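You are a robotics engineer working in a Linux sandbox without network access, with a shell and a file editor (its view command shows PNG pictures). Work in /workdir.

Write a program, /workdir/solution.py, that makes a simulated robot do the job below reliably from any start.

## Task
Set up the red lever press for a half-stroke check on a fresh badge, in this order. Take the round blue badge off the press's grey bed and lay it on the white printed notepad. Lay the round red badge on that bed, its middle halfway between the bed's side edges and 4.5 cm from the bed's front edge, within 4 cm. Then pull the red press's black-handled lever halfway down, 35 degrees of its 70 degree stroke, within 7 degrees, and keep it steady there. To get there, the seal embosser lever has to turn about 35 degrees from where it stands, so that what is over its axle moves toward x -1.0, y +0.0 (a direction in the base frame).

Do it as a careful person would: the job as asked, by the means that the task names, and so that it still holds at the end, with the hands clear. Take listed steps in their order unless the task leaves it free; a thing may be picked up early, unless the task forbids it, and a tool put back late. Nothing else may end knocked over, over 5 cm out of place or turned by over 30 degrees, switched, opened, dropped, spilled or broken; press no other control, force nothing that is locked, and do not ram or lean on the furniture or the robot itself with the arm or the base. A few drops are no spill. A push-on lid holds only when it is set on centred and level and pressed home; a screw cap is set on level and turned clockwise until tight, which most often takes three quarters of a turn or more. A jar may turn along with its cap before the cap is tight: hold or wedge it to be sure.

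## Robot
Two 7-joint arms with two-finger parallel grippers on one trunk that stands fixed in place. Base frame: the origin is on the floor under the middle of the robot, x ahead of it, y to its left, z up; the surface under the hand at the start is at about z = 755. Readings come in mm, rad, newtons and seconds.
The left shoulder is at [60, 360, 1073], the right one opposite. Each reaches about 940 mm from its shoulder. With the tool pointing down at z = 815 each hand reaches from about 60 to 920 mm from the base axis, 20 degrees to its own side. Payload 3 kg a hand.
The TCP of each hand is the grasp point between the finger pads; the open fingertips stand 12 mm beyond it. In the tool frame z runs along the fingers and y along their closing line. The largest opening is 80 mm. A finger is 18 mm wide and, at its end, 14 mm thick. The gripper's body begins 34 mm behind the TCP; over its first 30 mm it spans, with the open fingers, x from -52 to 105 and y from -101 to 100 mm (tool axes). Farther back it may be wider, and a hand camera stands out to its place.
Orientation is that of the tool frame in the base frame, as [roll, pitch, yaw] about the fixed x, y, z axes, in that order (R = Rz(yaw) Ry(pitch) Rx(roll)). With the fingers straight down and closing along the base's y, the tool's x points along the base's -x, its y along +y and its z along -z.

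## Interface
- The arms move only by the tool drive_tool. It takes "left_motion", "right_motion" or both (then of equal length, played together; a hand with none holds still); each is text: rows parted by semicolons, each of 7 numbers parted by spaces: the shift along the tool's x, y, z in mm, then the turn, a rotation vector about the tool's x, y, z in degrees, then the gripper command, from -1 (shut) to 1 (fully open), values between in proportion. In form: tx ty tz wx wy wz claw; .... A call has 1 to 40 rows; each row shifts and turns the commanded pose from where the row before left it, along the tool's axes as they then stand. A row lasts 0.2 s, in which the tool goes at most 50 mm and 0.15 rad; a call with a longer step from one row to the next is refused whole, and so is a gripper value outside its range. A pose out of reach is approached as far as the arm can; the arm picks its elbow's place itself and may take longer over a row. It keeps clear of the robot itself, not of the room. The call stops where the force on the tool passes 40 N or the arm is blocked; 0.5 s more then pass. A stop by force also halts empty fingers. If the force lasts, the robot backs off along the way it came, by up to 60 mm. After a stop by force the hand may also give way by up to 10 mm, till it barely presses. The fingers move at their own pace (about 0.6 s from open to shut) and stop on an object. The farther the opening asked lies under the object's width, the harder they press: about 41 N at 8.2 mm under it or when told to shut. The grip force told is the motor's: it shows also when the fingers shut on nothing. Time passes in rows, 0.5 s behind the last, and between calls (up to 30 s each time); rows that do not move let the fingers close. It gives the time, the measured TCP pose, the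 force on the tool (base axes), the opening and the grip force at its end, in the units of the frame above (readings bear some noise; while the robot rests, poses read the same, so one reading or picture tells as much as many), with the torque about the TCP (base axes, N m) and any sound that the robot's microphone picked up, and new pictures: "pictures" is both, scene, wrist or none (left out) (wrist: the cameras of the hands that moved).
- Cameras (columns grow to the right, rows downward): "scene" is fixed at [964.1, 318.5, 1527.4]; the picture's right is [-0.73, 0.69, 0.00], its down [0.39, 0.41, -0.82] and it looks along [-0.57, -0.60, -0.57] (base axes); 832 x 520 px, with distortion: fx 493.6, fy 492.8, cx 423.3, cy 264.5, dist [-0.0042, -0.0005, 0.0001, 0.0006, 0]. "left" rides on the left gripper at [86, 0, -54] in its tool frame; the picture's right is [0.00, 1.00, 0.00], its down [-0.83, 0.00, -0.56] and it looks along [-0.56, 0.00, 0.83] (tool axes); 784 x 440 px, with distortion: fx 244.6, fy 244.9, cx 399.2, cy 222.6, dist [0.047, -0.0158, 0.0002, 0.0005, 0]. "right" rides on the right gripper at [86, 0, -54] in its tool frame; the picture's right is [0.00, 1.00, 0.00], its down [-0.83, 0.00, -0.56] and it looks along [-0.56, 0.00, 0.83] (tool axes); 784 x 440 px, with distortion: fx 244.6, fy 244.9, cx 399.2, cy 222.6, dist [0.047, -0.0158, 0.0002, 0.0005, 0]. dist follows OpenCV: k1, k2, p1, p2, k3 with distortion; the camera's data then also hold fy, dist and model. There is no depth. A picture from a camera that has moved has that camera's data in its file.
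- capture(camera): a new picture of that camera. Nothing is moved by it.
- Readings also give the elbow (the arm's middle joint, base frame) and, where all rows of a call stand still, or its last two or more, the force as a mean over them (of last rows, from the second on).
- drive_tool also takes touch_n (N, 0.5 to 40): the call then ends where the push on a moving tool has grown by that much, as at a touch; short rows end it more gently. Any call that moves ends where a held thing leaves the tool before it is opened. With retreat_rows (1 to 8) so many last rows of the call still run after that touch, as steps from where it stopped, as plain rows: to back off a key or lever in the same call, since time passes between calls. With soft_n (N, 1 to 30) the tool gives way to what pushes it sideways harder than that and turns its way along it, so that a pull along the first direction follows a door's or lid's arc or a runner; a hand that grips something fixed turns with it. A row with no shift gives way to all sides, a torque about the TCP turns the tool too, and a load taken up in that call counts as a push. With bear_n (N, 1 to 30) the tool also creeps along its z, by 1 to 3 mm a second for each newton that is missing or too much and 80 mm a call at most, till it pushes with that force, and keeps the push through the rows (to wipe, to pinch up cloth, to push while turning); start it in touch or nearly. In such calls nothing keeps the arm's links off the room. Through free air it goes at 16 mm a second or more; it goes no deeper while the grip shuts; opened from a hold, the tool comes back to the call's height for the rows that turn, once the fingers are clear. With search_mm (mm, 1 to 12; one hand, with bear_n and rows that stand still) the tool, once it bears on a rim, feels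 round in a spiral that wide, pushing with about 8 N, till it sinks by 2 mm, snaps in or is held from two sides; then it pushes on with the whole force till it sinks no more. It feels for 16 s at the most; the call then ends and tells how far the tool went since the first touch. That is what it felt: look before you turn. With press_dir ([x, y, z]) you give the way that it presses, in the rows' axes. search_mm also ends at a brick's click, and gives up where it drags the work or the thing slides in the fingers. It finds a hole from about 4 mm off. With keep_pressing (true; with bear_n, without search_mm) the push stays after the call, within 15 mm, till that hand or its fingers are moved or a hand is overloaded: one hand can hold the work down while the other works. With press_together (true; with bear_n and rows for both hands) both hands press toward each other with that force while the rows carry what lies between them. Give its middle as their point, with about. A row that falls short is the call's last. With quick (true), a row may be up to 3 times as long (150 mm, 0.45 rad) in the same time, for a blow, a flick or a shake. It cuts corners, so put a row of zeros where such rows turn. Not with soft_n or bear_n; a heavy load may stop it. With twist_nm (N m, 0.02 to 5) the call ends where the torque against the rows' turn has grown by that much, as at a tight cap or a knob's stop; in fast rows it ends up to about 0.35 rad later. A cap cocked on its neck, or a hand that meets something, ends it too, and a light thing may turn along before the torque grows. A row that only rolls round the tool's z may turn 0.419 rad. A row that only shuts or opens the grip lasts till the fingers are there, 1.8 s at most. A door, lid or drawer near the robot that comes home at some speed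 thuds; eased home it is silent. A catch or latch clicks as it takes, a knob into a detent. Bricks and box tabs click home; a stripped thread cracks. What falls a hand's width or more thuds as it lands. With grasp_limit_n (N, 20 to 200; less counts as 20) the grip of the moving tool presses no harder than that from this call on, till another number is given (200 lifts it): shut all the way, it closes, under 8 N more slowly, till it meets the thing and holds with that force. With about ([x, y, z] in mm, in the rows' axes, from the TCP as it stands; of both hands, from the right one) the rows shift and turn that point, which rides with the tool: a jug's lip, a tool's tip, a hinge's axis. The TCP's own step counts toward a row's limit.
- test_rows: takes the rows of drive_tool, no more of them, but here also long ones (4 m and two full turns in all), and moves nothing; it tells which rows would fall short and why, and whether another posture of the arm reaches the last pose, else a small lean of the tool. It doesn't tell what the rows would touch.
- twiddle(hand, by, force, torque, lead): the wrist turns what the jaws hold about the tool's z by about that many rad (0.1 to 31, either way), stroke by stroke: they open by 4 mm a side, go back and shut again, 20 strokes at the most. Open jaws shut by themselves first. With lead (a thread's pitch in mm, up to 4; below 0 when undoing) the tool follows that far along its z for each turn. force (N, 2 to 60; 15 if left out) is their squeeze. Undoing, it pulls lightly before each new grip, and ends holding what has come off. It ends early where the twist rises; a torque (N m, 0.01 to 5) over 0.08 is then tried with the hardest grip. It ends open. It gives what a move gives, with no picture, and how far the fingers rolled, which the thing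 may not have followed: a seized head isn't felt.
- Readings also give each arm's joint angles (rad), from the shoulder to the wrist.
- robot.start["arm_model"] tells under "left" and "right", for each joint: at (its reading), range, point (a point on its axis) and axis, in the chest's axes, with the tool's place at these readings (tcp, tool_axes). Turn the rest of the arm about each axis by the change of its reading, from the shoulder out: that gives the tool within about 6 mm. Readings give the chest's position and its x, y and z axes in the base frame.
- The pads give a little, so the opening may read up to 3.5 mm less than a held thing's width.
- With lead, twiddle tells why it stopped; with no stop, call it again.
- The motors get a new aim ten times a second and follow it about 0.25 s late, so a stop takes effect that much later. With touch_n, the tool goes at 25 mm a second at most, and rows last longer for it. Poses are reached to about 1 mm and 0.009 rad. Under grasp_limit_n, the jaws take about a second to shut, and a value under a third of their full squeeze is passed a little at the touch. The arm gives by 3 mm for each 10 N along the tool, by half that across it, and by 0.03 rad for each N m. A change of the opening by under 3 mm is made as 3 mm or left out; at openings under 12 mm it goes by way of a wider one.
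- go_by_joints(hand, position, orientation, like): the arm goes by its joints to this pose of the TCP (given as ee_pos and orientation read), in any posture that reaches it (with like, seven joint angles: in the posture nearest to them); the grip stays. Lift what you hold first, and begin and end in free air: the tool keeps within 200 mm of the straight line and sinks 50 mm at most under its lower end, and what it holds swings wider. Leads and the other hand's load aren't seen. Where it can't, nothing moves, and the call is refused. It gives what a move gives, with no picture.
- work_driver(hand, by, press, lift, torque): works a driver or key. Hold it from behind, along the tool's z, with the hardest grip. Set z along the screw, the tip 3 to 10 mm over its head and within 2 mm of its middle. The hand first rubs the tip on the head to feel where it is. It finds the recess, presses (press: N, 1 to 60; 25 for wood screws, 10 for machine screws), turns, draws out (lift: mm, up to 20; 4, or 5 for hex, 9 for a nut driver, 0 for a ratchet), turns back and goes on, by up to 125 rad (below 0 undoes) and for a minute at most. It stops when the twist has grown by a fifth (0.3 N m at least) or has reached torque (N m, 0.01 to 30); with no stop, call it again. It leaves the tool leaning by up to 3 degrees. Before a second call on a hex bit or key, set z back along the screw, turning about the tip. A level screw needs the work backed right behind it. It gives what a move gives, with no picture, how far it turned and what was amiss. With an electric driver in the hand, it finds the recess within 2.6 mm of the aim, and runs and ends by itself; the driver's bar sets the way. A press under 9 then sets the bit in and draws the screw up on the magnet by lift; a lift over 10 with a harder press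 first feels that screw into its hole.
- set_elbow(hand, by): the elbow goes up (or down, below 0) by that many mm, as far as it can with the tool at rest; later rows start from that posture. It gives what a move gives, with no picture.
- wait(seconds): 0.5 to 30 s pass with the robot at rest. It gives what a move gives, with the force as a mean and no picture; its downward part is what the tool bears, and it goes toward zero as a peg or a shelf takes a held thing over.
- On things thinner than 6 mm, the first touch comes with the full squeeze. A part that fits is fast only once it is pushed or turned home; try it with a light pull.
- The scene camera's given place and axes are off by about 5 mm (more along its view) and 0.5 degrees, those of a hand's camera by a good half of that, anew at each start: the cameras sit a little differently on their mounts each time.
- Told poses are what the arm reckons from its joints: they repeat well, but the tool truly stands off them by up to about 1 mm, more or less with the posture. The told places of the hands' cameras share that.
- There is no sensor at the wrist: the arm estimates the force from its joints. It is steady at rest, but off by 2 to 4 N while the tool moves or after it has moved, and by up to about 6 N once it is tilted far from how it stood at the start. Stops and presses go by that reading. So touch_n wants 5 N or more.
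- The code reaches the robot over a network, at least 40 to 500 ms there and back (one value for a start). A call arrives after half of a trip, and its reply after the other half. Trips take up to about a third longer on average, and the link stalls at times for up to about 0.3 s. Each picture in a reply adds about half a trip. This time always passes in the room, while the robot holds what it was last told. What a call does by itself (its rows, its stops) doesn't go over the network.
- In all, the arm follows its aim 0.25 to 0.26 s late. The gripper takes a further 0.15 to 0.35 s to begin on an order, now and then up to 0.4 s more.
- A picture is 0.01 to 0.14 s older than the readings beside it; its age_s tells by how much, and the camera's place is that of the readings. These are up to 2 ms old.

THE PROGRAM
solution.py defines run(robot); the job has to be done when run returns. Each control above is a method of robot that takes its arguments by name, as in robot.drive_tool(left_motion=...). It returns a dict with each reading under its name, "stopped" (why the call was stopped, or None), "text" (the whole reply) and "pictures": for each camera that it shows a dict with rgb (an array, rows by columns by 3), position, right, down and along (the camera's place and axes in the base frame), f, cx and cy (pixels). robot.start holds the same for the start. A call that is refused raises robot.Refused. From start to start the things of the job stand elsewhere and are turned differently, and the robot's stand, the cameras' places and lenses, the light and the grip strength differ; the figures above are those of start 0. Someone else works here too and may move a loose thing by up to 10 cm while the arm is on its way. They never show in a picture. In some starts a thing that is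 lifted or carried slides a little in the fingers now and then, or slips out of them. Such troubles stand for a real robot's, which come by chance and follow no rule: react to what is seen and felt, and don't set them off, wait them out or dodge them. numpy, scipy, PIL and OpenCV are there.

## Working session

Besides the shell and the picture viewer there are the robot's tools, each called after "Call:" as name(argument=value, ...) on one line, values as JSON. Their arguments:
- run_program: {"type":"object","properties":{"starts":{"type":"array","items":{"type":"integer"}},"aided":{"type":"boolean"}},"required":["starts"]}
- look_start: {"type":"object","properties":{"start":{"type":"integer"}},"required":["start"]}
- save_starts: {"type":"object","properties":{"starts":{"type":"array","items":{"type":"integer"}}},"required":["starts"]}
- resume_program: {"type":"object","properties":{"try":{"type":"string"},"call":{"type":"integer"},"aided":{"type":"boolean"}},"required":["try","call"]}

Start 0 reads:
clock: 0.0
left_ee_pos: [410.3, 5.8, 1333.6]
left_orientation: [3.141, 0.0, -3.142]
left_force: [0.0, 0.0, 0.0]
left_wrist_torque: [0.0, 0.0, 0.0]
left_gripper_width: 80.0
left_finger_force: 0.0
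left_joint angles: [0.656, -0.119, 0.12, 1.524, 0.014, 1.737, 0.778]
left_elbow: [88.8, 325.0, 1396.0]
right_ee_pos: [441.2, -536.7, 1320.9]
right_orientation: [-3.141, 0.002, -3.142]
right_force: [0.0, 0.0, 0.0]
right_wrist_torque: [0.0, 0.0, 0.0]
right_gripper_width: 80.0
right_finger_force: 0.0
right_joint angles: [-0.337, -0.375, -0.072, 1.817, -0.026, 1.696, -0.408]
right_elbow: [21.1, -353.0, 1397.0]
chest position: [0.2, 0.0, 1072.8]
chest axes: [[1.0, -0.0002, 0.0], [0.0002, 1.0, 0.0], [0.0, 0.0, 1.0]]
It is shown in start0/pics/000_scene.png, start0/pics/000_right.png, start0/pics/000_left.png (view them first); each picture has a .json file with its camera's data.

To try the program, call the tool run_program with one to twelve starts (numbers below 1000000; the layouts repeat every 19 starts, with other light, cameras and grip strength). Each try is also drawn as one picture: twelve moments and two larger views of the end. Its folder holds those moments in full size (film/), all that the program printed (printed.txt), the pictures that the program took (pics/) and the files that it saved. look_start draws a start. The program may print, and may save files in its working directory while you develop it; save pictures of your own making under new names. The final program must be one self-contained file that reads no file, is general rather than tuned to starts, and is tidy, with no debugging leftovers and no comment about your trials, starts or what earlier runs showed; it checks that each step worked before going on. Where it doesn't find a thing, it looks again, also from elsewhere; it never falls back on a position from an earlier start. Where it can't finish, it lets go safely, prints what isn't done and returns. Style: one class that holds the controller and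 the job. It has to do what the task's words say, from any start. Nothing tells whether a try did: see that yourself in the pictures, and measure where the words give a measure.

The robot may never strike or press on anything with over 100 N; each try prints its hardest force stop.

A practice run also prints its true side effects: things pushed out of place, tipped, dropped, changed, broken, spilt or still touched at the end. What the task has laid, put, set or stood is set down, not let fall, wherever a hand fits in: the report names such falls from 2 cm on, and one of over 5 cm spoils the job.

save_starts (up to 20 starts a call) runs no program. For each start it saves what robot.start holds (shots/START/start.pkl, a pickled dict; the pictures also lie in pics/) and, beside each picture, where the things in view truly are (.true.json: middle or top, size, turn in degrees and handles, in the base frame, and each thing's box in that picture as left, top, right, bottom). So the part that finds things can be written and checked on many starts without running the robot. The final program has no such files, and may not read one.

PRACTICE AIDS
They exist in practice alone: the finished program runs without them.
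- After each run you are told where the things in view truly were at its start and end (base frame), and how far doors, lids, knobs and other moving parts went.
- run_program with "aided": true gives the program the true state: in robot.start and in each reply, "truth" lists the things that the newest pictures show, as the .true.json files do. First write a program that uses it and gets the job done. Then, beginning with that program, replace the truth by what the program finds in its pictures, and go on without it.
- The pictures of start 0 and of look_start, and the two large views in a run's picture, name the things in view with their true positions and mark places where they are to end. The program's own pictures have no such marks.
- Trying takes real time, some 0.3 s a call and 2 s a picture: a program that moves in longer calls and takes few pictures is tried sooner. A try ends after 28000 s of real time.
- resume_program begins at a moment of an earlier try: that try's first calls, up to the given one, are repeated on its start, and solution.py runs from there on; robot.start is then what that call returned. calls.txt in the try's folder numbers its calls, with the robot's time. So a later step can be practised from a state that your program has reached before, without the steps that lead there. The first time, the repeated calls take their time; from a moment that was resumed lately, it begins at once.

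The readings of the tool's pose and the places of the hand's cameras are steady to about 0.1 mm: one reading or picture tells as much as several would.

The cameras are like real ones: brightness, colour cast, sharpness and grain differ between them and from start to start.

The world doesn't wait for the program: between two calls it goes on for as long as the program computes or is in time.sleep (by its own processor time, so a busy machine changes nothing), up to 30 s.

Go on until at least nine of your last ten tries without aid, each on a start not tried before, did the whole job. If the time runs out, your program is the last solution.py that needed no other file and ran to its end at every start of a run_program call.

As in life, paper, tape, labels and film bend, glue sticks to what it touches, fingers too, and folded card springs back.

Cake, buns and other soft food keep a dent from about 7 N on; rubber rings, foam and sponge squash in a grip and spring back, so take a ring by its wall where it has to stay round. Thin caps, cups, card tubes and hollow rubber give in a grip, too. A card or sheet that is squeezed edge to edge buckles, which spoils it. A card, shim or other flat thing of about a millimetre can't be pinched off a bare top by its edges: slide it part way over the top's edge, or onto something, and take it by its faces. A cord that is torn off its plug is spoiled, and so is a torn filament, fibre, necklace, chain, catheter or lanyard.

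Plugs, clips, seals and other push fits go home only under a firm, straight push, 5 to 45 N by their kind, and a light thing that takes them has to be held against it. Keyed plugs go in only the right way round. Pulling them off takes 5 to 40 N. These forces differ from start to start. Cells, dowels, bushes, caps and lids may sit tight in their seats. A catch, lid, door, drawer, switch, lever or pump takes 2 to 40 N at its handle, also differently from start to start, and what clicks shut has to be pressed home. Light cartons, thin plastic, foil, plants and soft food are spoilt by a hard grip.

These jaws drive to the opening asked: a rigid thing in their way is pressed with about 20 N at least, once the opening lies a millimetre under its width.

```bash
cd /workdir; ls -laR . | head -50; cat start0/pics/*.json; nproc; free -g; python3 -c "import cv2, scipy, numpy; print(cv2.__version__, scipy.__version__, numpy.__version__)"
```

```text
.:
total 16
drwxr-xr-x  4 agent agent 4096 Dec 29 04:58 .
drwxr-xr-x 22 root  root  4096 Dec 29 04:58 ..
drwxr-xr-x  2 agent agent 4096 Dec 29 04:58 pics
drwxr-xr-x  3 agent agent 4096 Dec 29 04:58 start0

./pics:
total 8
drwxr-xr-x 2 agent agent 4096 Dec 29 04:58 .
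drwxr-xr-x 4 agent agent 4096 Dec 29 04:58 ..

./start0:
total 12
drwxr-xr-x 3 agent agent 4096 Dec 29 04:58 .
drwxr-xr-x 4 agent agent 4096 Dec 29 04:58 ..
drwxr-xr-x 2 agent agent 4096 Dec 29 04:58 pics

./start0/pics:
total 1560
drwxr-xr-x 2 agent agent   4096 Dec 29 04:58 .
drwxr-xr-x 3 agent agent   4096 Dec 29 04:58 ..
-rw-r--r-- 1 agent agent    269 Jan  1  1970 000_left.json
-rw-r--r-- 1 agent agent 453678 Jan  1  1970 000_left.png
-rw-r--r-- 1 agent agent    270 Jan  1  1970 000_right.json
-rw-r--r-- 1 agent agent 524155 Jan  1  1970 000_right.png
-rw-r--r-- 1 agent agent    274 Jan  1  1970 000_scene.json
-rw-r--r-- 1 agent agent 594804 Jan  1  1970 000_scene.png
{"position": [323.7, 6.1, 1388.0], "right": [0.0016, 1.0, 0.0001], "down": [0.8271, -0.0015, 0.5621], "along": [0.5621, -0.0009, -0.8271], "f": 244.6, "cx": 399.2, "cy": 222.6, "fy": 244.9, "dist": [0.047, -0.0158, 0.0002, 0.0005, 0], "model": "radial", "age_s": 0.037}{"position": [354.9, -537.2, 1374.2], "right": [-0.0, 1.0, -0.0005], "down": [0.8263, 0.0003, 0.5632], "along": [0.5632, -0.0003, -0.8263], "f": 244.6, "cx": 399.2, "cy": 222.6, "fy": 244.9, "dist": [0.047, -0.0158, 0.0002, 0.0005, 0], "model": "radial", "age_s": 0.023}{"position": [964.1, 318.5, 1527.4], "right": [-0.7268, 0.6868, 0.0], "down": [0.3882, 0.4108, -0.825], "along": [-0.5666, -0.5996, -0.5651], "f": 493.6, "cx": 423.3, "cy": 264.5, "fy": 492.8, "dist": [-0.0042, -0.0005, 0.0001, 0.0006, 0], "model": "radial", "age_s": 0.087}2
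               total        used        free      shared  buff/cache   available
Mem:               3           0           3           0           0           3
Swap:              0           0           0
4.12.0 1.16.1 2.3.5
```

View /workdir/start0/pics/000_scene.png

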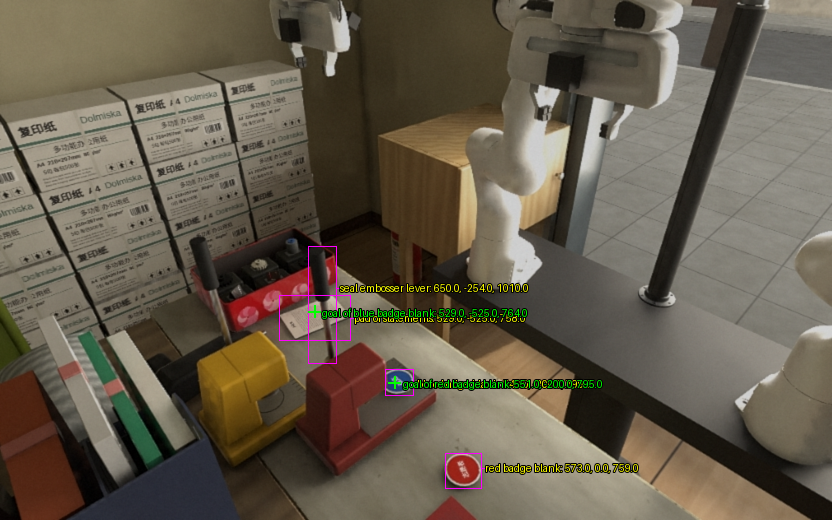

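View /workdir/start0/pics/000_right.png

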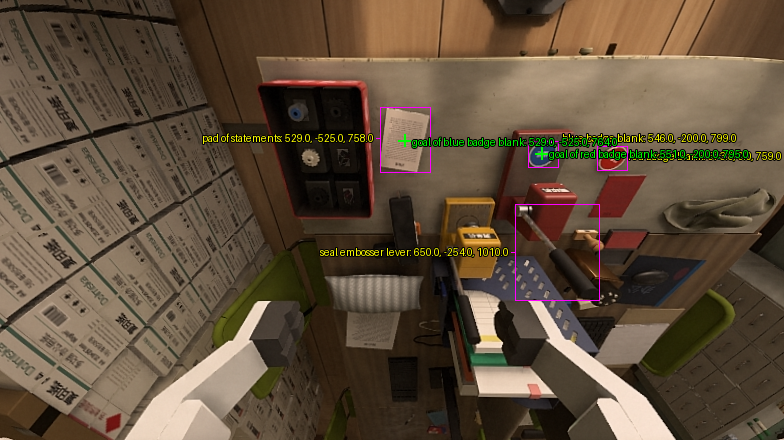

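View /workdir/start0/pics/000_left.png

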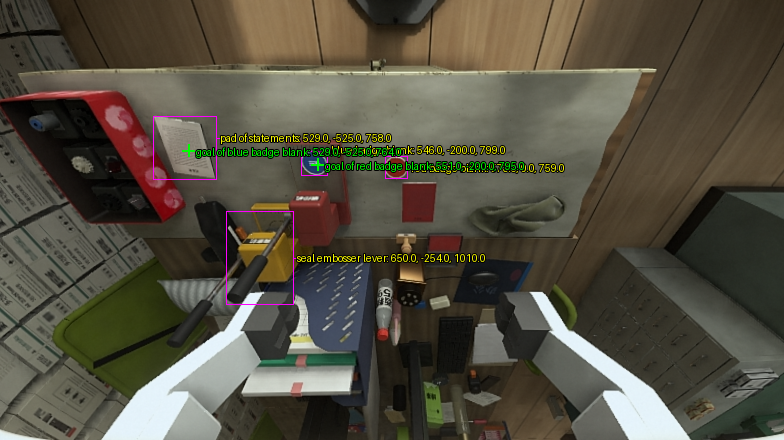

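Call:
save_starts(starts=[0,1,2,3,4,5,6,7,8,9,10,11,12,13,14,15,16,17,18])

```text
shots/0: start.pkl, pics/000_scene.true.json, pics/000_right.true.json, pics/000_left.true.json
shots/1: start.pkl, pics/000_scene.true.json, pics/000_right.true.json, pics/000_left.true.json
shots/2: start.pkl, pics/000_scene.true.json, pics/000_right.true.json, pics/000_left.true.json
shots/3: start.pkl, pics/000_scene.true.json, pics/000_right.true.json, pics/000_left.true.json
shots/4: start.pkl, pics/000_scene.true.json, pics/000_right.true.json, pics/000_left.true.json
shots/5: start.pkl, pics/000_scene.true.json, pics/000_right.true.json, pics/000_left.true.json
shots/6: start.pkl, pics/000_scene.true.json, pics/000_right.true.json, pics/000_left.true.json
shots/7: start.pkl, pics/000_scene.true.json, pics/000_right.true.json, pics/000_left.true.json
shots/8: start.pkl, pics/000_scene.true.json, pics/000_right.true.json, pics/000_left.true.json
shots/9: start.pkl, pics/000_scene.true.json, pics/000_right.true.json, pics/000_left.true.json
shots/10: start.pkl, pics/000_scene.true.json, pics/000_right.true.json, pics/000_left.true.json
shots/11: start.pkl, pics/000_scene.true.json, pics/000_right.true.json, pics/000_left.true.json
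shots/12: start.pkl, pics/000_scene.true.json, pics/000_right.true.json, pics/000_left.true.json
shots/13: start.pkl, pics/000_scene.true.json, pics/000_right.true.json, pics/000_left.true.json
shots/14: start.pkl, pics/000_scene.true.json, pics/000_right.true.json, pics/000_left.true.json
shots/15: start.pkl, pics/000_scene.true.json, pics/000_right.true.json, pics/000_left.true.json
shots/16: start.pkl, pics/000_scene.true.json, pics/000_right.true.json, pics/000_left.true.json
shots/17: start.pkl, pics/000_scene.true.json, pics/000_right.true.json, pics/000_left.true.json
shots/18: start.pkl, pics/000_scene.true.json, pics/000_right.true.json, pics/000_left.true.json
```

```bash
cd /workdir; ls -R shots/0; cat shots/0/pics/*.true.json; python3 -c "
import pickle
d=pickle.load(open('shots/0/start.pkl','rb'))
for k,v in d.items():
    if k=='pictures':
        for c,p in v.items(): print(c,{a:(b if a!='rgb' else b.shape) for a,b in p.items()})
    else: print(k,':',v)
"
```

```text
shots/0:
pics
start.pkl

shots/0/pics:
000_left.json
000_left.png
000_left.true.json
000_right.json
000_right.png
000_right.true.json
000_scene.json
000_scene.png
000_scene.true.json
{"time_s": 0.0, "things": [{"name": "blue badge blank", "centre": [546.0, -200.0, 799.0], "size": [58.0, 58.0, 8.0], "yaw": -90.0, "tilt": 0, "foot_top_z": [795.0, 803.0], "box": [301, 151, 327, 175]}, {"name": "pad of statements", "centre": [529.0, -525.0, 758.0], "size": [100.0, 140.0, 6.0], "yaw": -99.0, "tilt": 0, "foot_top_z": [755.0, 761.0], "box": [153, 116, 216, 179]}, {"name": "red badge blank", "centre": [573.0, 0.0, 759.0], "size": [58.0, 58.0, 8.0], "yaw": -116.0, "tilt": 0, "foot_top_z": [755.0, 763.0], "box": [385, 156, 407, 178]}, {"name": "seal embosser bed", "top": [591.0, -200.0, 795.0], "size":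 [103.0, 138.0], "yaw": -90.0}, {"name": "seal embosser lever", "centre": [650.0, -254.0, 1010.0], "handles": [[650.0, -254.0, 1084.0]], "moves": "turns", "axis": [0.0, -1.0, 0.0], "pivot": [650.0, -254.0, 884.0], "now": 0.0, "shut_open": [0.0, 70.0], "box": [226, 211, 293, 304]}]}{"time_s": 0.0, "things": [{"name": "blue badge blank", "centre": [546.0, -200.0, 799.0], "size": [58.0, 58.0, 8.0], "yaw": -90.0, "tilt": 0, "foot_top_z": [795.0, 803.0], "box": [528, 141, 558, 167]}, {"name": "pad of statements", "centre": [529.0, -525.0, 758.0], "size": [100.0, 140.0, 6.0], "yaw": -99.0, "tilt": 0, "foot_top_z": [755.0, 761.0], "box": [380, 107, 430, 172]}, {"name": "red badge blank", "centre": [573.0, 0.0, 759.0], "size": [58.0, 58.0, 8.0], "yaw": -116.0, "tilt": 0, "foot_top_z": [755.0, 763.0], "box": [597, 146, 627, 170]}, {"name": "seal embosser bed", "top": [591.0, -200.0, 795.0], "size": [103.0, 138.0], "yaw": -90.0}, {"name": "seal embosser lever", "centre": [650.0, -254.0, 1010.0], "handles": [[650.0, -254.0, 1084.0]], "moves": "turns", "axis": [0.0, -1.0, 0.0], "pivot": [650.0, -254.0, 884.0], "now": 0.0, "shut_open": [0.0, 70.0], "box": [515, 204, 599, 300]}]}{"time_s": 0.0, "things": [{"name": "blue badge blank", "centre": [546.0, -200.0, 799.0], "size": [58.0, 58.0, 8.0], "yaw": -90.0, "tilt": 0, "foot_top_z": [795.0, 803.0], "box": [385, 369, 413, 395]}, {"name": "pad of statements", "centre": [529.0, -525.0, 758.0], "size": [100.0, 140.0, 6.0], "yaw": -99.0, "tilt": 0, "foot_top_z": [755.0, 761.0], "box": [279, 295, 350, 340]}, {"name": "red badge blank", "centre": [573.0, 0.0, 759.0], "size": [58.0, 58.0, 8.0], "yaw": -116.0, "tilt": 0, "foot_top_z": [755.0, 763.0], "box": [445, 453, 481, 488]}, {"name": "seal embosser bed", "top": [591.0, -200.0, 795.0], "size":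 [103.0, 138.0], "yaw": -90.0}, {"name": "seal embosser lever", "centre": [650.0, -254.0, 1010.0], "handles": [[650.0, -254.0, 1084.0]], "moves": "turns", "axis": [0.0, -1.0, 0.0], "pivot": [650.0, -254.0, 884.0], "now": 0.0, "shut_open": [0.0, 70.0], "box": [308, 246, 336, 363]}]}stopped : None
text : clock: 0.0
left_ee_pos: [410.3, 5.8, 1333.6]
left_orientation: [3.141, 0.0, -3.142]
left_force: [0.0, 0.0, 0.0]
left_wrist_torque: [0.0, 0.0, 0.0]
left_gripper_width: 80.0
left_finger_force: 0.0
left_joint angles: [0.656, -0.119, 0.12, 1.524, 0.014, 1.737, 0.778]
left_elbow: [88.8, 325.0, 1396.0]
right_ee_pos: [441.2, -536.7, 1320.9]
right_orientation: [-3.141, 0.002, -3.142]
right_force: [0.0, 0.0, 0.0]
right_wrist_torque: [0.0, 0.0, 0.0]
right_gripper_width: 80.0
right_finger_force: 0.0
right_joint angles: [-0.337, -0.375, -0.072, 1.817, -0.026, 1.696, -0.408]
right_elbow: [21.1, -353.0, 1397.0]
chest position: [0.2, 0.0, 1072.8]
chest axes: [[1.0, -0.0002, 0.0], [0.0002, 1.0, 0.0], [0.0, 0.0, 1.0]]
clock : 0.0
left_ee_pos : [410.3, 5.8, 1333.6]
left_orientation : [3.141, 0.0, -3.142]
left_force : [0.0, 0.0, 0.0]
left_wrist_torque : [0.0, 0.0, 0.0]
left_gripper_width : 80.0
left_finger_force : 0.0
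left_joint angles : [0.656, -0.119, 0.12, 1.524, 0.014, 1.737, 0.778]
left_elbow : [88.8, 325.0, 1396.0]
right_ee_pos : [441.2, -536.7, 1320.9]
right_orientation : [-3.141, 0.002, -3.142]
right_force : [0.0, 0.0, 0.0]
right_wrist_torque : [0.0, 0.0, 0.0]
right_gripper_width : 80.0
right_finger_force : 0.0
right_joint angles : [-0.337, -0.375, -0.072, 1.817, -0.026, 1.696, -0.408]
right_elbow : [21.1, -353.0, 1397.0]
chest position : [0.2, 0.0, 1072.8]
chest axes : [[1.0, -0.0002, 0.0], [0.0002, 1.0, 0.0], [0.0, 0.0, 1.0]]
scene {'position': array([ 964.1,  318.5, 1527.4]), 'right': array([-0.7268,  0.6868,  0.    ]), 'down': array([ 0.3882,  0.4108, -0.825 ]), 'along': array([-0.5666, -0.5996, -0.5651]), 'f': 493.6, 'cx': 423.3, 'cy': 264.5, 'fy': 492.8, 'dist': array([-0.0042, -0.0005,  0.0001,  0.0006,  0.    ]), 'model': 'radial', 'age_s': 0.087, 'rgb': (520, 832, 3)}
right {'position': array([ 354.9, -537.2, 1374.2]), 'right': array([-0.e+00,  1.e+00, -5.e-04]), 'down': array([8.263e-01, 3.000e-04, 5.632e-01]), 'along': array([ 5.632e-01, -3.000e-04, -8.263e-01]), 'f': 244.6, 'cx': 399.2, 'cy': 222.6, 'fy': 244.9, 'dist': array([ 0.047 , -0.0158,  0.0002,  0.0005,  0.    ]), 'model': 'radial', 'age_s': 0.023, 'rgb': (440, 784, 3)}
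left {'position': array([ 323.7,    6.1, 1388. ]), 'right': array([1.6e-03, 1.0e+00, 1.0e-04]), 'down': array([ 0.8271, -0.0015,  0.5621]), 'along': array([ 0.5621, -0.0009, -0.8271]), 'f': 244.6, 'cx': 399.2, 'cy': 222.6, 'fy': 244.9, 'dist': array([ 0.047 , -0.0158,  0.0002,  0.0005,  0.    ]), 'model': 'radial', 'age_s': 0.037, 'rgb': (440, 784, 3)}
arm_model : {'left': {'at': [0.65677, -0.11833, 0.12113, 1.52367, 0.01466, 1.7359, 0.77894], 'range': [[-2.86234, 2.86234], [-1.72788, 1.72788], [-2.86234, 2.86234], [0.10472, 3.03687], [-2.86234, 2.86234], [-0.57596, 3.12414], [-3.64774, 2.07694]], 'point': [[60.0, 360.0, 0.0], [60.0, 360.0, 0.0], [30.5, 382.8, 313.8], [88.8, 325.2, 323.5], [347.8, 67.6, 467.7], [347.8, 67.6, 467.7], [410.3, 5.8, 360.7]], 'axis': [[0.0, 0.0, -1.0], [0.6106, 0.7919, 0.0], [0.0935, -0.0721, -0.993], [0.7011, 0.7129, 0.0143], [-0.7017, 0.6934, -0.1638], [0.7029, 0.7113, -0.0001], [0.0005, -0.0003, 1.0]], 'slides': [False, False, False, False, False, False, False], 'tcp': [410.3, 5.8, 260.7], 'tool_axes': [[-1.0, 0.0005, 0.0005], [0.0005, 1.0, 0.0003], [-0.0005, 0.0003, -1.0]]}, 'right': {'at': [-0.33737, -0.3749, -0.07208, 1.81741, -0.02653, 1.69716, -0.40876], 'range': [[-2.86234, 2.86234], [-1.72788, 1.72788], [-2.86234, 2.86234], [0.10472, 3.03687], [-2.86234, 2.86234], [-0.57596, 3.12414], [-3.64774, 2.07694]], 'point': [[60.0, -360.0, 0.0], [60.0, -360.0, 0.0], [-49.2, -321.7, 294.1], [21.1, -352.6, 324.2], [360.2, -501.6, 454.8], [360.2, -501.6, 454.8], [441.1, -536.5, 347.9]], 'axis': [[0.0, 0.0, 1.0], [0.3311, 0.9436, 0.0], [-0.3455, 0.1212, 0.9305], [0.3935, 0.919, 0.0264], [0.9105, -0.3935, 0.1271], [0.3967, 0.918, 0.0], [0.0009, -0.0004, -1.0]], 'slides': [False, False, False, False, False, False, False], 'tcp': [441.2, -536.6, 247.9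], 'tool_axes': [[-1.0, -0.0009, -0.0009], [-0.0009, 1.0, -0.0004], [0.0009, -0.0004, -1.0]]}}
```

```bash
cd /workdir; python3 -c "
import json,pickle,glob
for s in range(19):
    T={}
    vis={}
    for c in ['scene','left','right']:
        for t in json.load(open(f'shots/{s}/pics/000_{c}.true.json'))['things']:
            T[t['name']]=t; vis.setdefault(t['name'],[]).append(c[0])
    d=pickle.load(open(f'shots/{s}/start.pkl','rb'))
    print('---',s,'L',d['left_ee_pos'],'R',d['right_ee_pos'],'cam',d['pictures']['scene']['position'], d['chest position'], d['pictures']['left']['f'],d['pictures']['scene']['f'])
    for n,t in T.items():
        print('   ',n,''.join(vis[n]),{k:v for k,v in t.items() if k not in('name','box','moves','tilt','shut_open')})
"
```

```text
--- 0 L [410.3, 5.8, 1333.6] R [441.2, -536.7, 1320.9] cam [ 964.1  318.5 1527.4] [0.2, 0.0, 1072.8] 244.6 493.6
    blue badge blank slr {'centre': [546.0, -200.0, 799.0], 'size': [58.0, 58.0, 8.0], 'yaw': -90.0, 'foot_top_z': [795.0, 803.0]}
    pad of statements slr {'centre': [529.0, -525.0, 758.0], 'size': [100.0, 140.0, 6.0], 'yaw': -99.0, 'foot_top_z': [755.0, 761.0]}
    red badge blank slr {'centre': [573.0, 0.0, 759.0], 'size': [58.0, 58.0, 8.0], 'yaw': -116.0, 'foot_top_z': [755.0, 763.0]}
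    seal embosser bed slr {'top': [591.0, -200.0, 795.0], 'size': [103.0, 138.0], 'yaw': -90.0}
    seal embosser lever slr {'centre': [650.0, -254.0, 1010.0], 'handles': [[650.0, -254.0, 1084.0]], 'axis': [0.0, -1.0, 0.0], 'pivot': [650.0, -254.0, 884.0], 'now': 0.0}
--- 1 L [408.7, 40.1, 1344.1] R [462.4, -393.1, 1281.0] cam [ 211.1  519.1 1489.9] [0.0, -0.0, 1072.8] 244.6 487.7
    blue badge blank slr {'centre': [546.0, -200.0, 799.0], 'size': [58.0, 58.0, 8.0], 'yaw': -90.0, 'foot_top_z': [795.0, 803.0]}
    pad of statements slr {'centre': [449.0, -428.0, 758.0], 'size': [100.0, 140.0, 6.0], 'yaw': 117.0, 'foot_top_z': [755.0, 761.0]}
    red badge blank slr {'centre': [393.0, 44.0, 759.0], 'size': [58.0, 58.0, 8.0], 'yaw': -126.0, 'foot_top_z': [755.0, 763.0]}
    seal embosser bed slr {'top': [591.0, -200.0, 795.0], 'size': [103.0, 138.0], 'yaw': -90.0}
    seal embosser lever slr {'centre': [650.0, -254.0, 1010.0], 'handles': [[650.0, -254.0, 1084.0]], 'axis': [0.0, -1.0, 0.0], 'pivot': [650.0, -254.0, 884.0], 'now': 0.0}
    badge press lever slr {'centre': [770.0, -404.0, 1013.0], 'handles': [[770.0, -404.0, 1087.0]], 'axis': [0.0, -1.0, 0.0], 'pivot': [770.0, -404.0, 887.0], 'now': 0.0}
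--- 2 L [562.9, 94.8, 1284.8] R [464.8, -449.6, 1331.3] cam [ 967.9 -175.1 1809.6] [-0.1, 0.1, 1073.2] 244.6 696.6
    blue badge blank slr {'centre': [496.0, -150.0, 799.0], 'size': [58.0, 58.0, 8.0], 'yaw': -90.0, 'foot_top_z': [795.0, 803.0]}
    pad of statements slr {'centre': [462.0, -422.0, 758.0], 'size': [100.0, 140.0, 6.0], 'yaw': -28.0, 'foot_top_z': [755.0, 761.0]}
    red badge blank slr {'centre': [389.0, 187.0, 759.0], 'size': [58.0, 58.0, 8.0], 'yaw': -90.0, 'foot_top_z': [755.0, 763.0]}
    seal embosser bed slr {'top': [541.0, -150.0, 795.0], 'size': [103.0, 138.0], 'yaw': -90.0}
    seal embosser lever slr {'centre': [600.0, -204.0, 1010.0], 'handles': [[600.0, -204.0, 1084.0]], 'axis': [0.0, -1.0, 0.0], 'pivot': [600.0, -204.0, 884.0], 'now': 0.0}
    badge press lever slr {'centre': [720.0, -354.0, 1013.0], 'handles': [[720.0, -354.0, 1087.0]], 'axis': [0.0, -1.0, 0.0], 'pivot': [720.0, -354.0, 887.0], 'now': 0.0}
--- 3 L [484.1, 30.7, 1278.0] R [510.3, -468.6, 1277.4] cam [   8.2 -806.5 1602.8] [0.0, 0.1, 1073.0] 244.6 526.8
    blue badge blank slr {'centre': [496.0, -150.0, 799.0], 'size': [58.0, 58.0, 8.0], 'yaw': -90.0, 'foot_top_z': [795.0, 803.0]}
    pad of statements slr {'centre': [441.0, -440.0, 758.0], 'size': [100.0, 140.0, 6.0], 'yaw': -30.0, 'foot_top_z': [755.0, 761.0]}
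    red badge blank slr {'centre': [364.0, 213.0, 759.0], 'size': [58.0, 58.0, 8.0], 'yaw': 153.0, 'foot_top_z': [755.0, 763.0]}
    seal embosser bed slr {'top': [541.0, -150.0, 795.0], 'size': [103.0, 138.0], 'yaw': -90.0}
    seal embosser lever slr {'centre': [600.0, -204.0, 1010.0], 'handles': [[600.0, -204.0, 1084.0]], 'axis': [0.0, -1.0, 0.0], 'pivot': [600.0, -204.0, 884.0], 'now': 0.0}
    badge press lever slr {'centre': [720.0, -354.0, 1013.0], 'handles': [[720.0, -354.0, 1087.0]], 'axis': [0.0, -1.0, 0.0], 'pivot': [720.0, -354.0, 887.0], 'now': 0.0}
--- 4 L [513.2, 93.4, 1255.9] R [393.9, -348.9, 1296.0] cam [ 669.3 -766.  1767.5] [0.0, 0.1, 1073.0] 244.6 586.4
    blue badge blank slr {'centre': [596.0, -150.0, 799.0], 'size': [58.0, 58.0, 8.0], 'yaw': -90.0, 'foot_top_z': [795.0, 803.0]}
    pad of statements slr {'centre': [604.0, -465.0, 758.0], 'size': [100.0, 140.0, 6.0], 'yaw': 5.0, 'foot_top_z': [755.0, 761.0]}
    red badge blank slr {'centre': [531.0, 89.0, 759.0], 'size': [58.0, 58.0, 8.0], 'yaw': -146.0, 'foot_top_z': [755.0, 763.0]}
    seal embosser bed slr {'top': [641.0, -150.0, 795.0], 'size': [103.0, 138.0], 'yaw': -90.0}
    seal embosser lever slr {'centre': [700.0, -204.0, 1010.0], 'handles': [[700.0, -204.0, 1084.0]], 'axis': [0.0, -1.0, 0.0], 'pivot': [700.0, -204.0, 884.0], 'now': 0.0}
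--- 5 L [334.7, -22.2, 1352.1] R [388.3, -439.9, 1322.7] cam [  130.3 -1253.   1696.7] [0.0, 0.0, 1072.9] 244.6 699.9
    blue badge blank slr {'centre': [496.0, -200.0, 799.0], 'size': [58.0, 58.0, 8.0], 'yaw': -90.0, 'foot_top_z': [795.0, 803.0]}
    pad of statements slr {'centre': [479.0, -462.0, 758.0], 'size': [100.0, 140.0, 6.0], 'yaw': 176.0, 'foot_top_z': [755.0, 761.0]}
    red badge blank slr {'centre': [481.0, -48.0, 759.0], 'size': [58.0, 58.0, 8.0], 'yaw': -150.0, 'foot_top_z': [755.0, 763.0]}
    seal embosser bed slr {'top': [541.0, -200.0, 795.0], 'size': [103.0, 138.0], 'yaw': -90.0}
    seal embosser lever slr {'centre': [600.0, -254.0, 1010.0], 'handles': [[600.0, -254.0, 1084.0]], 'axis': [0.0, -1.0, 0.0], 'pivot': [600.0, -254.0, 884.0], 'now': 0.0}
--- 6 L [409.0, 34.8, 1340.5] R [394.9, -341.7, 1244.5] cam [ 547.1 -894.5 1489.1] [-0.1, -0.2, 1073.0] 244.6 481.6
    blue badge blank slr {'centre': [546.0, -150.0, 799.0], 'size': [58.0, 58.0, 8.0], 'yaw': -90.0, 'foot_top_z': [795.0, 803.0]}
    pad of statements slr {'centre': [440.0, -344.0, 758.0], 'size': [100.0, 140.0, 6.0], 'yaw': 67.0, 'foot_top_z': [755.0, 761.0]}
    red badge blank slr {'centre': [408.0, -107.0, 759.0], 'size': [58.0, 58.0, 8.0], 'yaw': -93.0, 'foot_top_z': [755.0, 763.0]}
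    seal embosser bed slr {'top': [591.0, -150.0, 795.0], 'size': [103.0, 138.0], 'yaw': -90.0}
    seal embosser lever slr {'centre': [650.0, -204.0, 1010.0], 'handles': [[650.0, -204.0, 1084.0]], 'axis': [0.0, -1.0, 0.0], 'pivot': [650.0, -204.0, 884.0], 'now': 0.0}
    badge press lever slr {'centre': [770.0, -354.0, 1013.0], 'handles': [[770.0, -354.0, 1087.0]], 'axis': [0.0, -1.0, 0.0], 'pivot': [770.0, -354.0, 887.0], 'now': 0.0}
--- 7 L [478.1, 79.8, 1255.2] R [452.2, -457.1, 1295.2] cam [  76.6 -706.4 1661.5] [0.1, 0.0, 1073.0] 244.6 641.3
    blue badge blank slr {'centre': [496.0, -150.0, 799.0], 'size': [58.0, 58.0, 8.0], 'yaw': -90.0, 'foot_top_z': [795.0, 803.0]}
    pad of statements slr {'centre': [402.0, -362.0, 758.0], 'size': [100.0, 140.0, 6.0], 'yaw': -64.0, 'foot_top_z': [755.0, 761.0]}
    red badge blank slr {'centre': [387.0, 150.0, 759.0], 'size': [58.0, 58.0, 8.0], 'yaw': 106.0, 'foot_top_z': [755.0, 763.0]}
    seal embosser bed slr {'top': [541.0, -150.0, 795.0], 'size': [103.0, 138.0], 'yaw': -90.0}
    seal embosser lever slr {'centre': [600.0, -204.0, 1010.0], 'handles': [[600.0, -204.0, 1084.0]], 'axis': [0.0, -1.0, 0.0], 'pivot': [600.0, -204.0, 884.0], 'now': 0.0}
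    badge press lever slr {'centre': [720.0, -354.0, 1013.0], 'handles': [[720.0, -354.0, 1087.0]], 'axis': [0.0, -1.0, 0.0], 'pivot': [720.0, -354.0, 887.0], 'now': 0.0}
--- 8 L [559.0, 11.5, 1242.1] R [474.4, -428.5, 1343.6] cam [  28.4 -746.1 1515.9] [0.0, -0.1, 1073.2] 244.6 595.7
    blue badge blank slr {'centre': [546.0, -150.0, 799.0], 'size': [58.0, 58.0, 8.0], 'yaw': -90.0, 'foot_top_z': [795.0, 803.0]}
    pad of statements slr {'centre': [451.0, -320.0, 758.0], 'size': [100.0, 140.0, 6.0], 'yaw': 127.0, 'foot_top_z': [755.0, 761.0]}
    red badge blank slr {'centre': [466.0, 28.0, 759.0], 'size': [58.0, 58.0, 8.0], 'yaw': 114.0, 'foot_top_z': [755.0, 763.0]}
    seal embosser bed slr {'top': [591.0, -150.0, 795.0], 'size': [103.0, 138.0], 'yaw': -90.0}
    seal embosser lever slr {'centre': [650.0, -204.0, 1010.0], 'handles': [[650.0, -204.0, 1084.0]], 'axis': [0.0, -1.0, 0.0], 'pivot': [650.0, -204.0, 884.0], 'now': 0.0}
    seal embosser ram slr {'centre': [630.0, -150.0, 837.0], 'axis': [0.0, 0.0, -1.0], 'now': -1.0}
    badge press lever slr {'centre': [770.0, -354.0, 1013.0], 'handles': [[770.0, -354.0, 1087.0]], 'axis': [0.0, -1.0, 0.0], 'pivot': [770.0, -354.0, 887.0], 'now': 0.0}
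--- 9 L [483.8, 34.0, 1300.1] R [396.8, -383.4, 1243.4] cam [  893.4 -1070.1  1772.2] [-0.1, 0.1, 1073.0] 244.6 686.3
    blue badge blank slr {'centre': [496.0, -200.0, 799.0], 'size': [58.0, 58.0, 8.0], 'yaw': -90.0, 'foot_top_z': [795.0, 803.0]}
    pad of statements slr {'centre': [398.0, -431.0, 758.0], 'size': [100.0, 140.0, 6.0], 'yaw': -68.0, 'foot_top_z': [755.0, 761.0]}
    red badge blank slr {'centre': [364.0, 155.0, 759.0], 'size': [58.0, 58.0, 8.0], 'yaw': -116.0, 'foot_top_z': [755.0, 763.0]}
    seal embosser bed slr {'top': [541.0, -200.0, 795.0], 'size': [103.0, 138.0], 'yaw': -90.0}
    seal embosser lever slr {'centre': [600.0, -254.0, 1010.0], 'handles': [[600.0, -254.0, 1084.0]], 'axis': [0.0, -1.0, 0.0], 'pivot': [600.0, -254.0, 884.0], 'now': 0.0}
    badge press lever slr {'centre': [720.0, -404.0, 1013.0], 'handles': [[720.0, -404.0, 1087.0]], 'axis': [0.0, -1.0, 0.0], 'pivot': [720.0, -404.0, 887.0], 'now': 0.0}
--- 10 L [481.8, 58.1, 1336.2] R [515.4, -467.6, 1266.9] cam [1016.6 -975.5 1879.7] [0.1, 0.1, 1072.8] 244.6 626.3
    blue badge blank slr {'centre': [546.0, -150.0, 799.0], 'size': [58.0, 58.0, 8.0], 'yaw': -90.0, 'foot_top_z': [795.0, 803.0]}
    pad of statements slr {'centre': [523.0, -437.0, 758.0], 'size': [100.0, 140.0, 6.0], 'yaw': -51.0, 'foot_top_z': [755.0, 761.0]}
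    red badge blank slr {'centre': [517.0, -6.0, 759.0], 'size': [58.0, 58.0, 8.0], 'yaw': 125.0, 'foot_top_z': [755.0, 763.0]}
    seal embosser bed slr {'top': [591.0, -150.0, 795.0], 'size': [103.0, 138.0], 'yaw': -90.0}
    seal embosser lever slr {'centre': [650.0, -204.0, 1010.0], 'handles': [[650.0, -204.0, 1084.0]], 'axis': [0.0, -1.0, 0.0], 'pivot': [650.0, -204.0, 884.0], 'now': 0.0}
    badge press lever slr {'centre': [770.0, -354.0, 1013.0], 'handles': [[770.0, -354.0, 1087.0]], 'axis': [0.0, -1.0, 0.0], 'pivot': [770.0, -354.0, 887.0], 'now': 0.0}
--- 11 L [410.5, 8.7, 1349.9] R [392.7, -423.2, 1280.6] cam [ -73.  -647.6 1697.5] [0.0, 0.0, 1072.9] 244.6 544.1
    blue badge blank slr {'centre': [446.0, -150.0, 799.0], 'size': [58.0, 58.0, 8.0], 'yaw': -90.0, 'foot_top_z': [795.0, 803.0]}
    pad of statements slr {'centre': [392.0, -444.0, 758.0], 'size': [100.0, 140.0, 6.0], 'yaw': -40.0, 'foot_top_z': [755.0, 761.0]}
    red badge blank slr {'centre': [328.0, -95.0, 759.0], 'size': [58.0, 58.0, 8.0], 'yaw': 29.0, 'foot_top_z': [755.0, 763.0]}
    seal embosser bed slr {'top': [491.0, -150.0, 795.0], 'size': [103.0, 138.0], 'yaw': -90.0}
    seal embosser lever slr {'centre': [550.0, -204.0, 1010.0], 'handles': [[550.0, -204.0, 1084.0]], 'axis': [0.0, -1.0, 0.0], 'pivot': [550.0, -204.0, 884.0], 'now': 0.0}
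    badge press lever slr {'centre': [670.0, -354.0, 1013.0], 'handles': [[670.0, -354.0, 1087.0]], 'axis': [0.0, -1.0, 0.0], 'pivot': [670.0, -354.0, 887.0], 'now': 0.0}
--- 12 L [559.1, 21.4, 1247.1] R [535.2, -362.7, 1270.3] cam [ 354.3 -750.1 1676. ] [-0.0, 0.0, 1073.0] 244.6 580.4
    blue badge blank slr {'centre': [496.0, -150.0, 799.0], 'size': [58.0, 58.0, 8.0], 'yaw': -90.0, 'foot_top_z': [795.0, 803.0]}
    pad of statements slr {'centre': [412.0, -335.0, 758.0], 'size': [100.0, 140.0, 6.0], 'yaw': 32.0, 'foot_top_z': [755.0, 761.0]}
    red badge blank slr {'centre': [534.0, 233.0, 759.0], 'size': [58.0, 58.0, 8.0], 'yaw': -44.0, 'foot_top_z': [755.0, 763.0]}
    seal embosser bed slr {'top': [541.0, -150.0, 795.0], 'size': [103.0, 138.0], 'yaw': -90.0}
    seal embosser lever slr {'centre': [600.0, -204.0, 1010.0], 'handles': [[600.0, -204.0, 1084.0]], 'axis': [0.0, -1.0, 0.0], 'pivot': [600.0, -204.0, 884.0], 'now': 0.0}
    badge press lever slr {'centre': [720.0, -354.0, 1013.0], 'handles': [[720.0, -354.0, 1087.0]], 'axis': [0.0, -1.0, 0.0], 'pivot': [720.0, -354.0, 887.0], 'now': 0.0}
--- 13 L [550.2, 63.1, 1280.5] R [414.8, -407.7, 1273.3] cam [1019.5 -207.7 1701.5] [-0.1, -0.1, 1072.9] 244.6 584.7
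    blue badge blank slr {'centre': [546.0, -150.0, 799.0], 'size': [58.0, 58.0, 8.0], 'yaw': -90.0, 'foot_top_z': [795.0, 803.0]}
    pad of statements slr {'centre': [463.0, -371.0, 758.0], 'size': [100.0, 140.0, 6.0], 'yaw': 35.0, 'foot_top_z': [755.0, 761.0]}
    red badge blank slr {'centre': [658.0, -24.0, 759.0], 'size': [58.0, 58.0, 8.0], 'yaw': 112.0, 'foot_top_z': [755.0, 763.0]}
    seal embosser bed slr {'top': [591.0, -150.0, 795.0], 'size': [103.0, 138.0], 'yaw': -90.0}
    seal embosser lever slr {'centre': [650.0, -204.0, 1010.0], 'handles': [[650.0, -204.0, 1084.0]], 'axis': [0.0, -1.0, 0.0], 'pivot': [650.0, -204.0, 884.0], 'now': 0.0}
    badge press lever slr {'centre': [770.0, -354.0, 1013.0], 'handles': [[770.0, -354.0, 1087.0]], 'axis': [0.0, -1.0, 0.0], 'pivot': [770.0, -354.0, 887.0], 'now': 0.0}
--- 14 L [535.6, 18.8, 1264.9] R [472.8, -436.3, 1312.0] cam [ 189.7 -841.7 1585.8] [0.1, 0.1, 1073.0] 244.6 530.7
    blue badge blank slr {'centre': [546.0, -150.0, 799.0], 'size': [58.0, 58.0, 8.0], 'yaw': -90.0, 'foot_top_z': [795.0, 803.0]}
    pad of statements slr {'centre': [433.0, -397.0, 758.0], 'size': [100.0, 140.0, 6.0], 'yaw': -131.0, 'foot_top_z': [755.0, 761.0]}
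    red badge blank slr {'centre': [511.0, 226.0, 759.0], 'size': [58.0, 58.0, 8.0], 'yaw': 122.0, 'foot_top_z': [755.0, 763.0]}
    seal embosser bed slr {'top': [591.0, -150.0, 795.0], 'size': [103.0, 138.0], 'yaw': -90.0}
    seal embosser lever slr {'centre': [650.0, -204.0, 1010.0], 'handles': [[650.0, -204.0, 1084.0]], 'axis': [0.0, -1.0, 0.0], 'pivot': [650.0, -204.0, 884.0], 'now': 0.0}
    badge press lever slr {'centre': [770.0, -354.0, 1013.0], 'handles': [[770.0, -354.0, 1087.0]], 'axis': [0.0, -1.0, 0.0], 'pivot': [770.0, -354.0, 887.0], 'now': 0.0}
--- 15 L [411.0, 2.5, 1344.2] R [420.5, -410.7, 1242.4] cam [ 823.3 -772.8 1636.8] [-0.0, -0.1, 1073.1] 244.6 469.1
    blue badge blank slr {'centre': [446.0, -150.0, 799.0], 'size': [58.0, 58.0, 8.0], 'yaw': -90.0, 'foot_top_z': [795.0, 803.0]}
    pad of statements slr {'centre': [462.0, -417.0, 758.0], 'size': [100.0, 140.0, 6.0], 'yaw': 168.0, 'foot_top_z': [755.0, 761.0]}
    red badge blank slr {'centre': [645.0, -11.0, 759.0], 'size': [58.0, 58.0, 8.0], 'yaw': -11.0, 'foot_top_z': [755.0, 763.0]}
    seal embosser bed slr {'top': [491.0, -150.0, 795.0], 'size': [103.0, 138.0], 'yaw': -90.0}
    seal embosser lever slr {'centre': [550.0, -204.0, 1010.0], 'handles': [[550.0, -204.0, 1084.0]], 'axis': [0.0, -1.0, 0.0], 'pivot': [550.0, -204.0, 884.0], 'now': 0.0}
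    badge press lever slr {'centre': [670.0, -354.0, 1013.0], 'handles': [[670.0, -354.0, 1087.0]], 'axis': [0.0, -1.0, 0.0], 'pivot': [670.0, -354.0, 887.0], 'now': 0.0}
--- 16 L [485.5, -7.0, 1272.3] R [526.5, -438.5, 1281.1] cam [  -6.8 -791.  1588.1] [-0.3, -0.2, 1073.1] 244.6 512.6
    blue badge blank slr {'centre': [496.0, -150.0, 799.0], 'size': [58.0, 58.0, 8.0], 'yaw': -90.0, 'foot_top_z': [795.0, 803.0]}
    pad of statements slr {'centre': [396.0, -425.0, 758.0], 'size': [100.0, 140.0, 6.0], 'yaw': -29.0, 'foot_top_z': [755.0, 761.0]}
    red badge blank slr {'centre': [337.0, -2.0, 759.0], 'size': [58.0, 58.0, 8.0], 'yaw': 25.0, 'foot_top_z': [755.0, 763.0]}
    seal embosser bed slr {'top': [541.0, -150.0, 795.0], 'size': [103.0, 138.0], 'yaw': -90.0}
    seal embosser lever slr {'centre': [600.0, -204.0, 1010.0], 'handles': [[600.0, -204.0, 1084.0]], 'axis': [0.0, -1.0, 0.0], 'pivot': [600.0, -204.0, 884.0], 'now': 0.0}
    badge press lever slr {'centre': [720.0, -354.0, 1013.0], 'handles': [[720.0, -354.0, 1087.0]], 'axis': [0.0, -1.0, 0.0], 'pivot': [720.0, -354.0, 887.0], 'now': 0.0}
--- 17 L [557.5, 49.2, 1249.7] R [479.0, -496.8, 1325.8] cam [ 184.7 -834.9 1628.8] [-0.0, 0.1, 1073.1] 244.6 559.0
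    blue badge blank slr {'centre': [496.0, -150.0, 799.0], 'size': [58.0, 58.0, 8.0], 'yaw': -90.0, 'foot_top_z': [795.0, 803.0]}
    pad of statements slr {'centre': [492.0, -404.0, 758.0], 'size': [100.0, 140.0, 6.0], 'yaw': -39.0, 'foot_top_z': [755.0, 761.0]}
    red badge blank slr {'centre': [393.0, 82.0, 759.0], 'size': [58.0, 58.0, 8.0], 'yaw': -9.0, 'foot_top_z': [755.0, 763.0]}
    seal embosser bed slr {'top': [541.0, -150.0, 795.0], 'size': [103.0, 138.0], 'yaw': -90.0}
    seal embosser lever slr {'centre': [600.0, -204.0, 1010.0], 'handles': [[600.0, -204.0, 1084.0]], 'axis': [0.0, -1.0, 0.0], 'pivot': [600.0, -204.0, 884.0], 'now': 0.0}
    badge press lever slr {'centre': [720.0, -354.0, 1013.0], 'handles': [[720.0, -354.0, 1087.0]], 'axis': [0.0, -1.0, 0.0], 'pivot': [720.0, -354.0, 887.0], 'now': 0.0}
--- 18 L [513.0, 35.3, 1300.8] R [418.2, -447.1, 1344.6] cam [ -67.7 -760.3 1525.6] [0.0, -0.1, 1073.0] 244.6 558.9
    blue badge blank slr {'centre': [546.0, -150.0, 799.0], 'size': [58.0, 58.0, 8.0], 'yaw': -90.0, 'foot_top_z': [795.0, 803.0]}
    pad of statements slr {'centre': [485.0, -451.0, 758.0], 'size': [100.0, 140.0, 6.0], 'yaw': 8.0, 'foot_top_z': [755.0, 761.0]}
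    red badge blank slr {'centre': [629.0, -14.0, 759.0], 'size': [58.0, 58.0, 8.0], 'yaw': -86.0, 'foot_top_z': [755.0, 763.0]}
    seal embosser bed slr {'top': [591.0, -150.0, 795.0], 'size': [103.0, 138.0], 'yaw': -90.0}
    seal embosser lever slr {'centre': [650.0, -204.0, 1010.0], 'handles': [[650.0, -204.0, 1084.0]], 'axis': [0.0, -1.0, 0.0], 'pivot': [650.0, -204.0, 884.0], 'now': 0.0}
```

```bash
cd /workdir; mkdir -p v; python3 -c "
import cv2,numpy as np
for c in ['scene','left','right']:
  for k in range(0,19,6):
    ims=[cv2.imread(f'shots/{s}/pics/000_{c}.png') for s in range(k,min(k+6,19))]
    for i,im in enumerate(ims): cv2.putText(im,str(k+i),(10,30),0,1,(0,255,255),2)
    while len(ims)<6: ims.append(ims[0]*0)
    cv2.imwrite(f'v/{c}_{k}.png',np.vstack([np.hstack(ims[i:i+2]) for i in (0,2,4)]))
"
```

```text
(no output)
```

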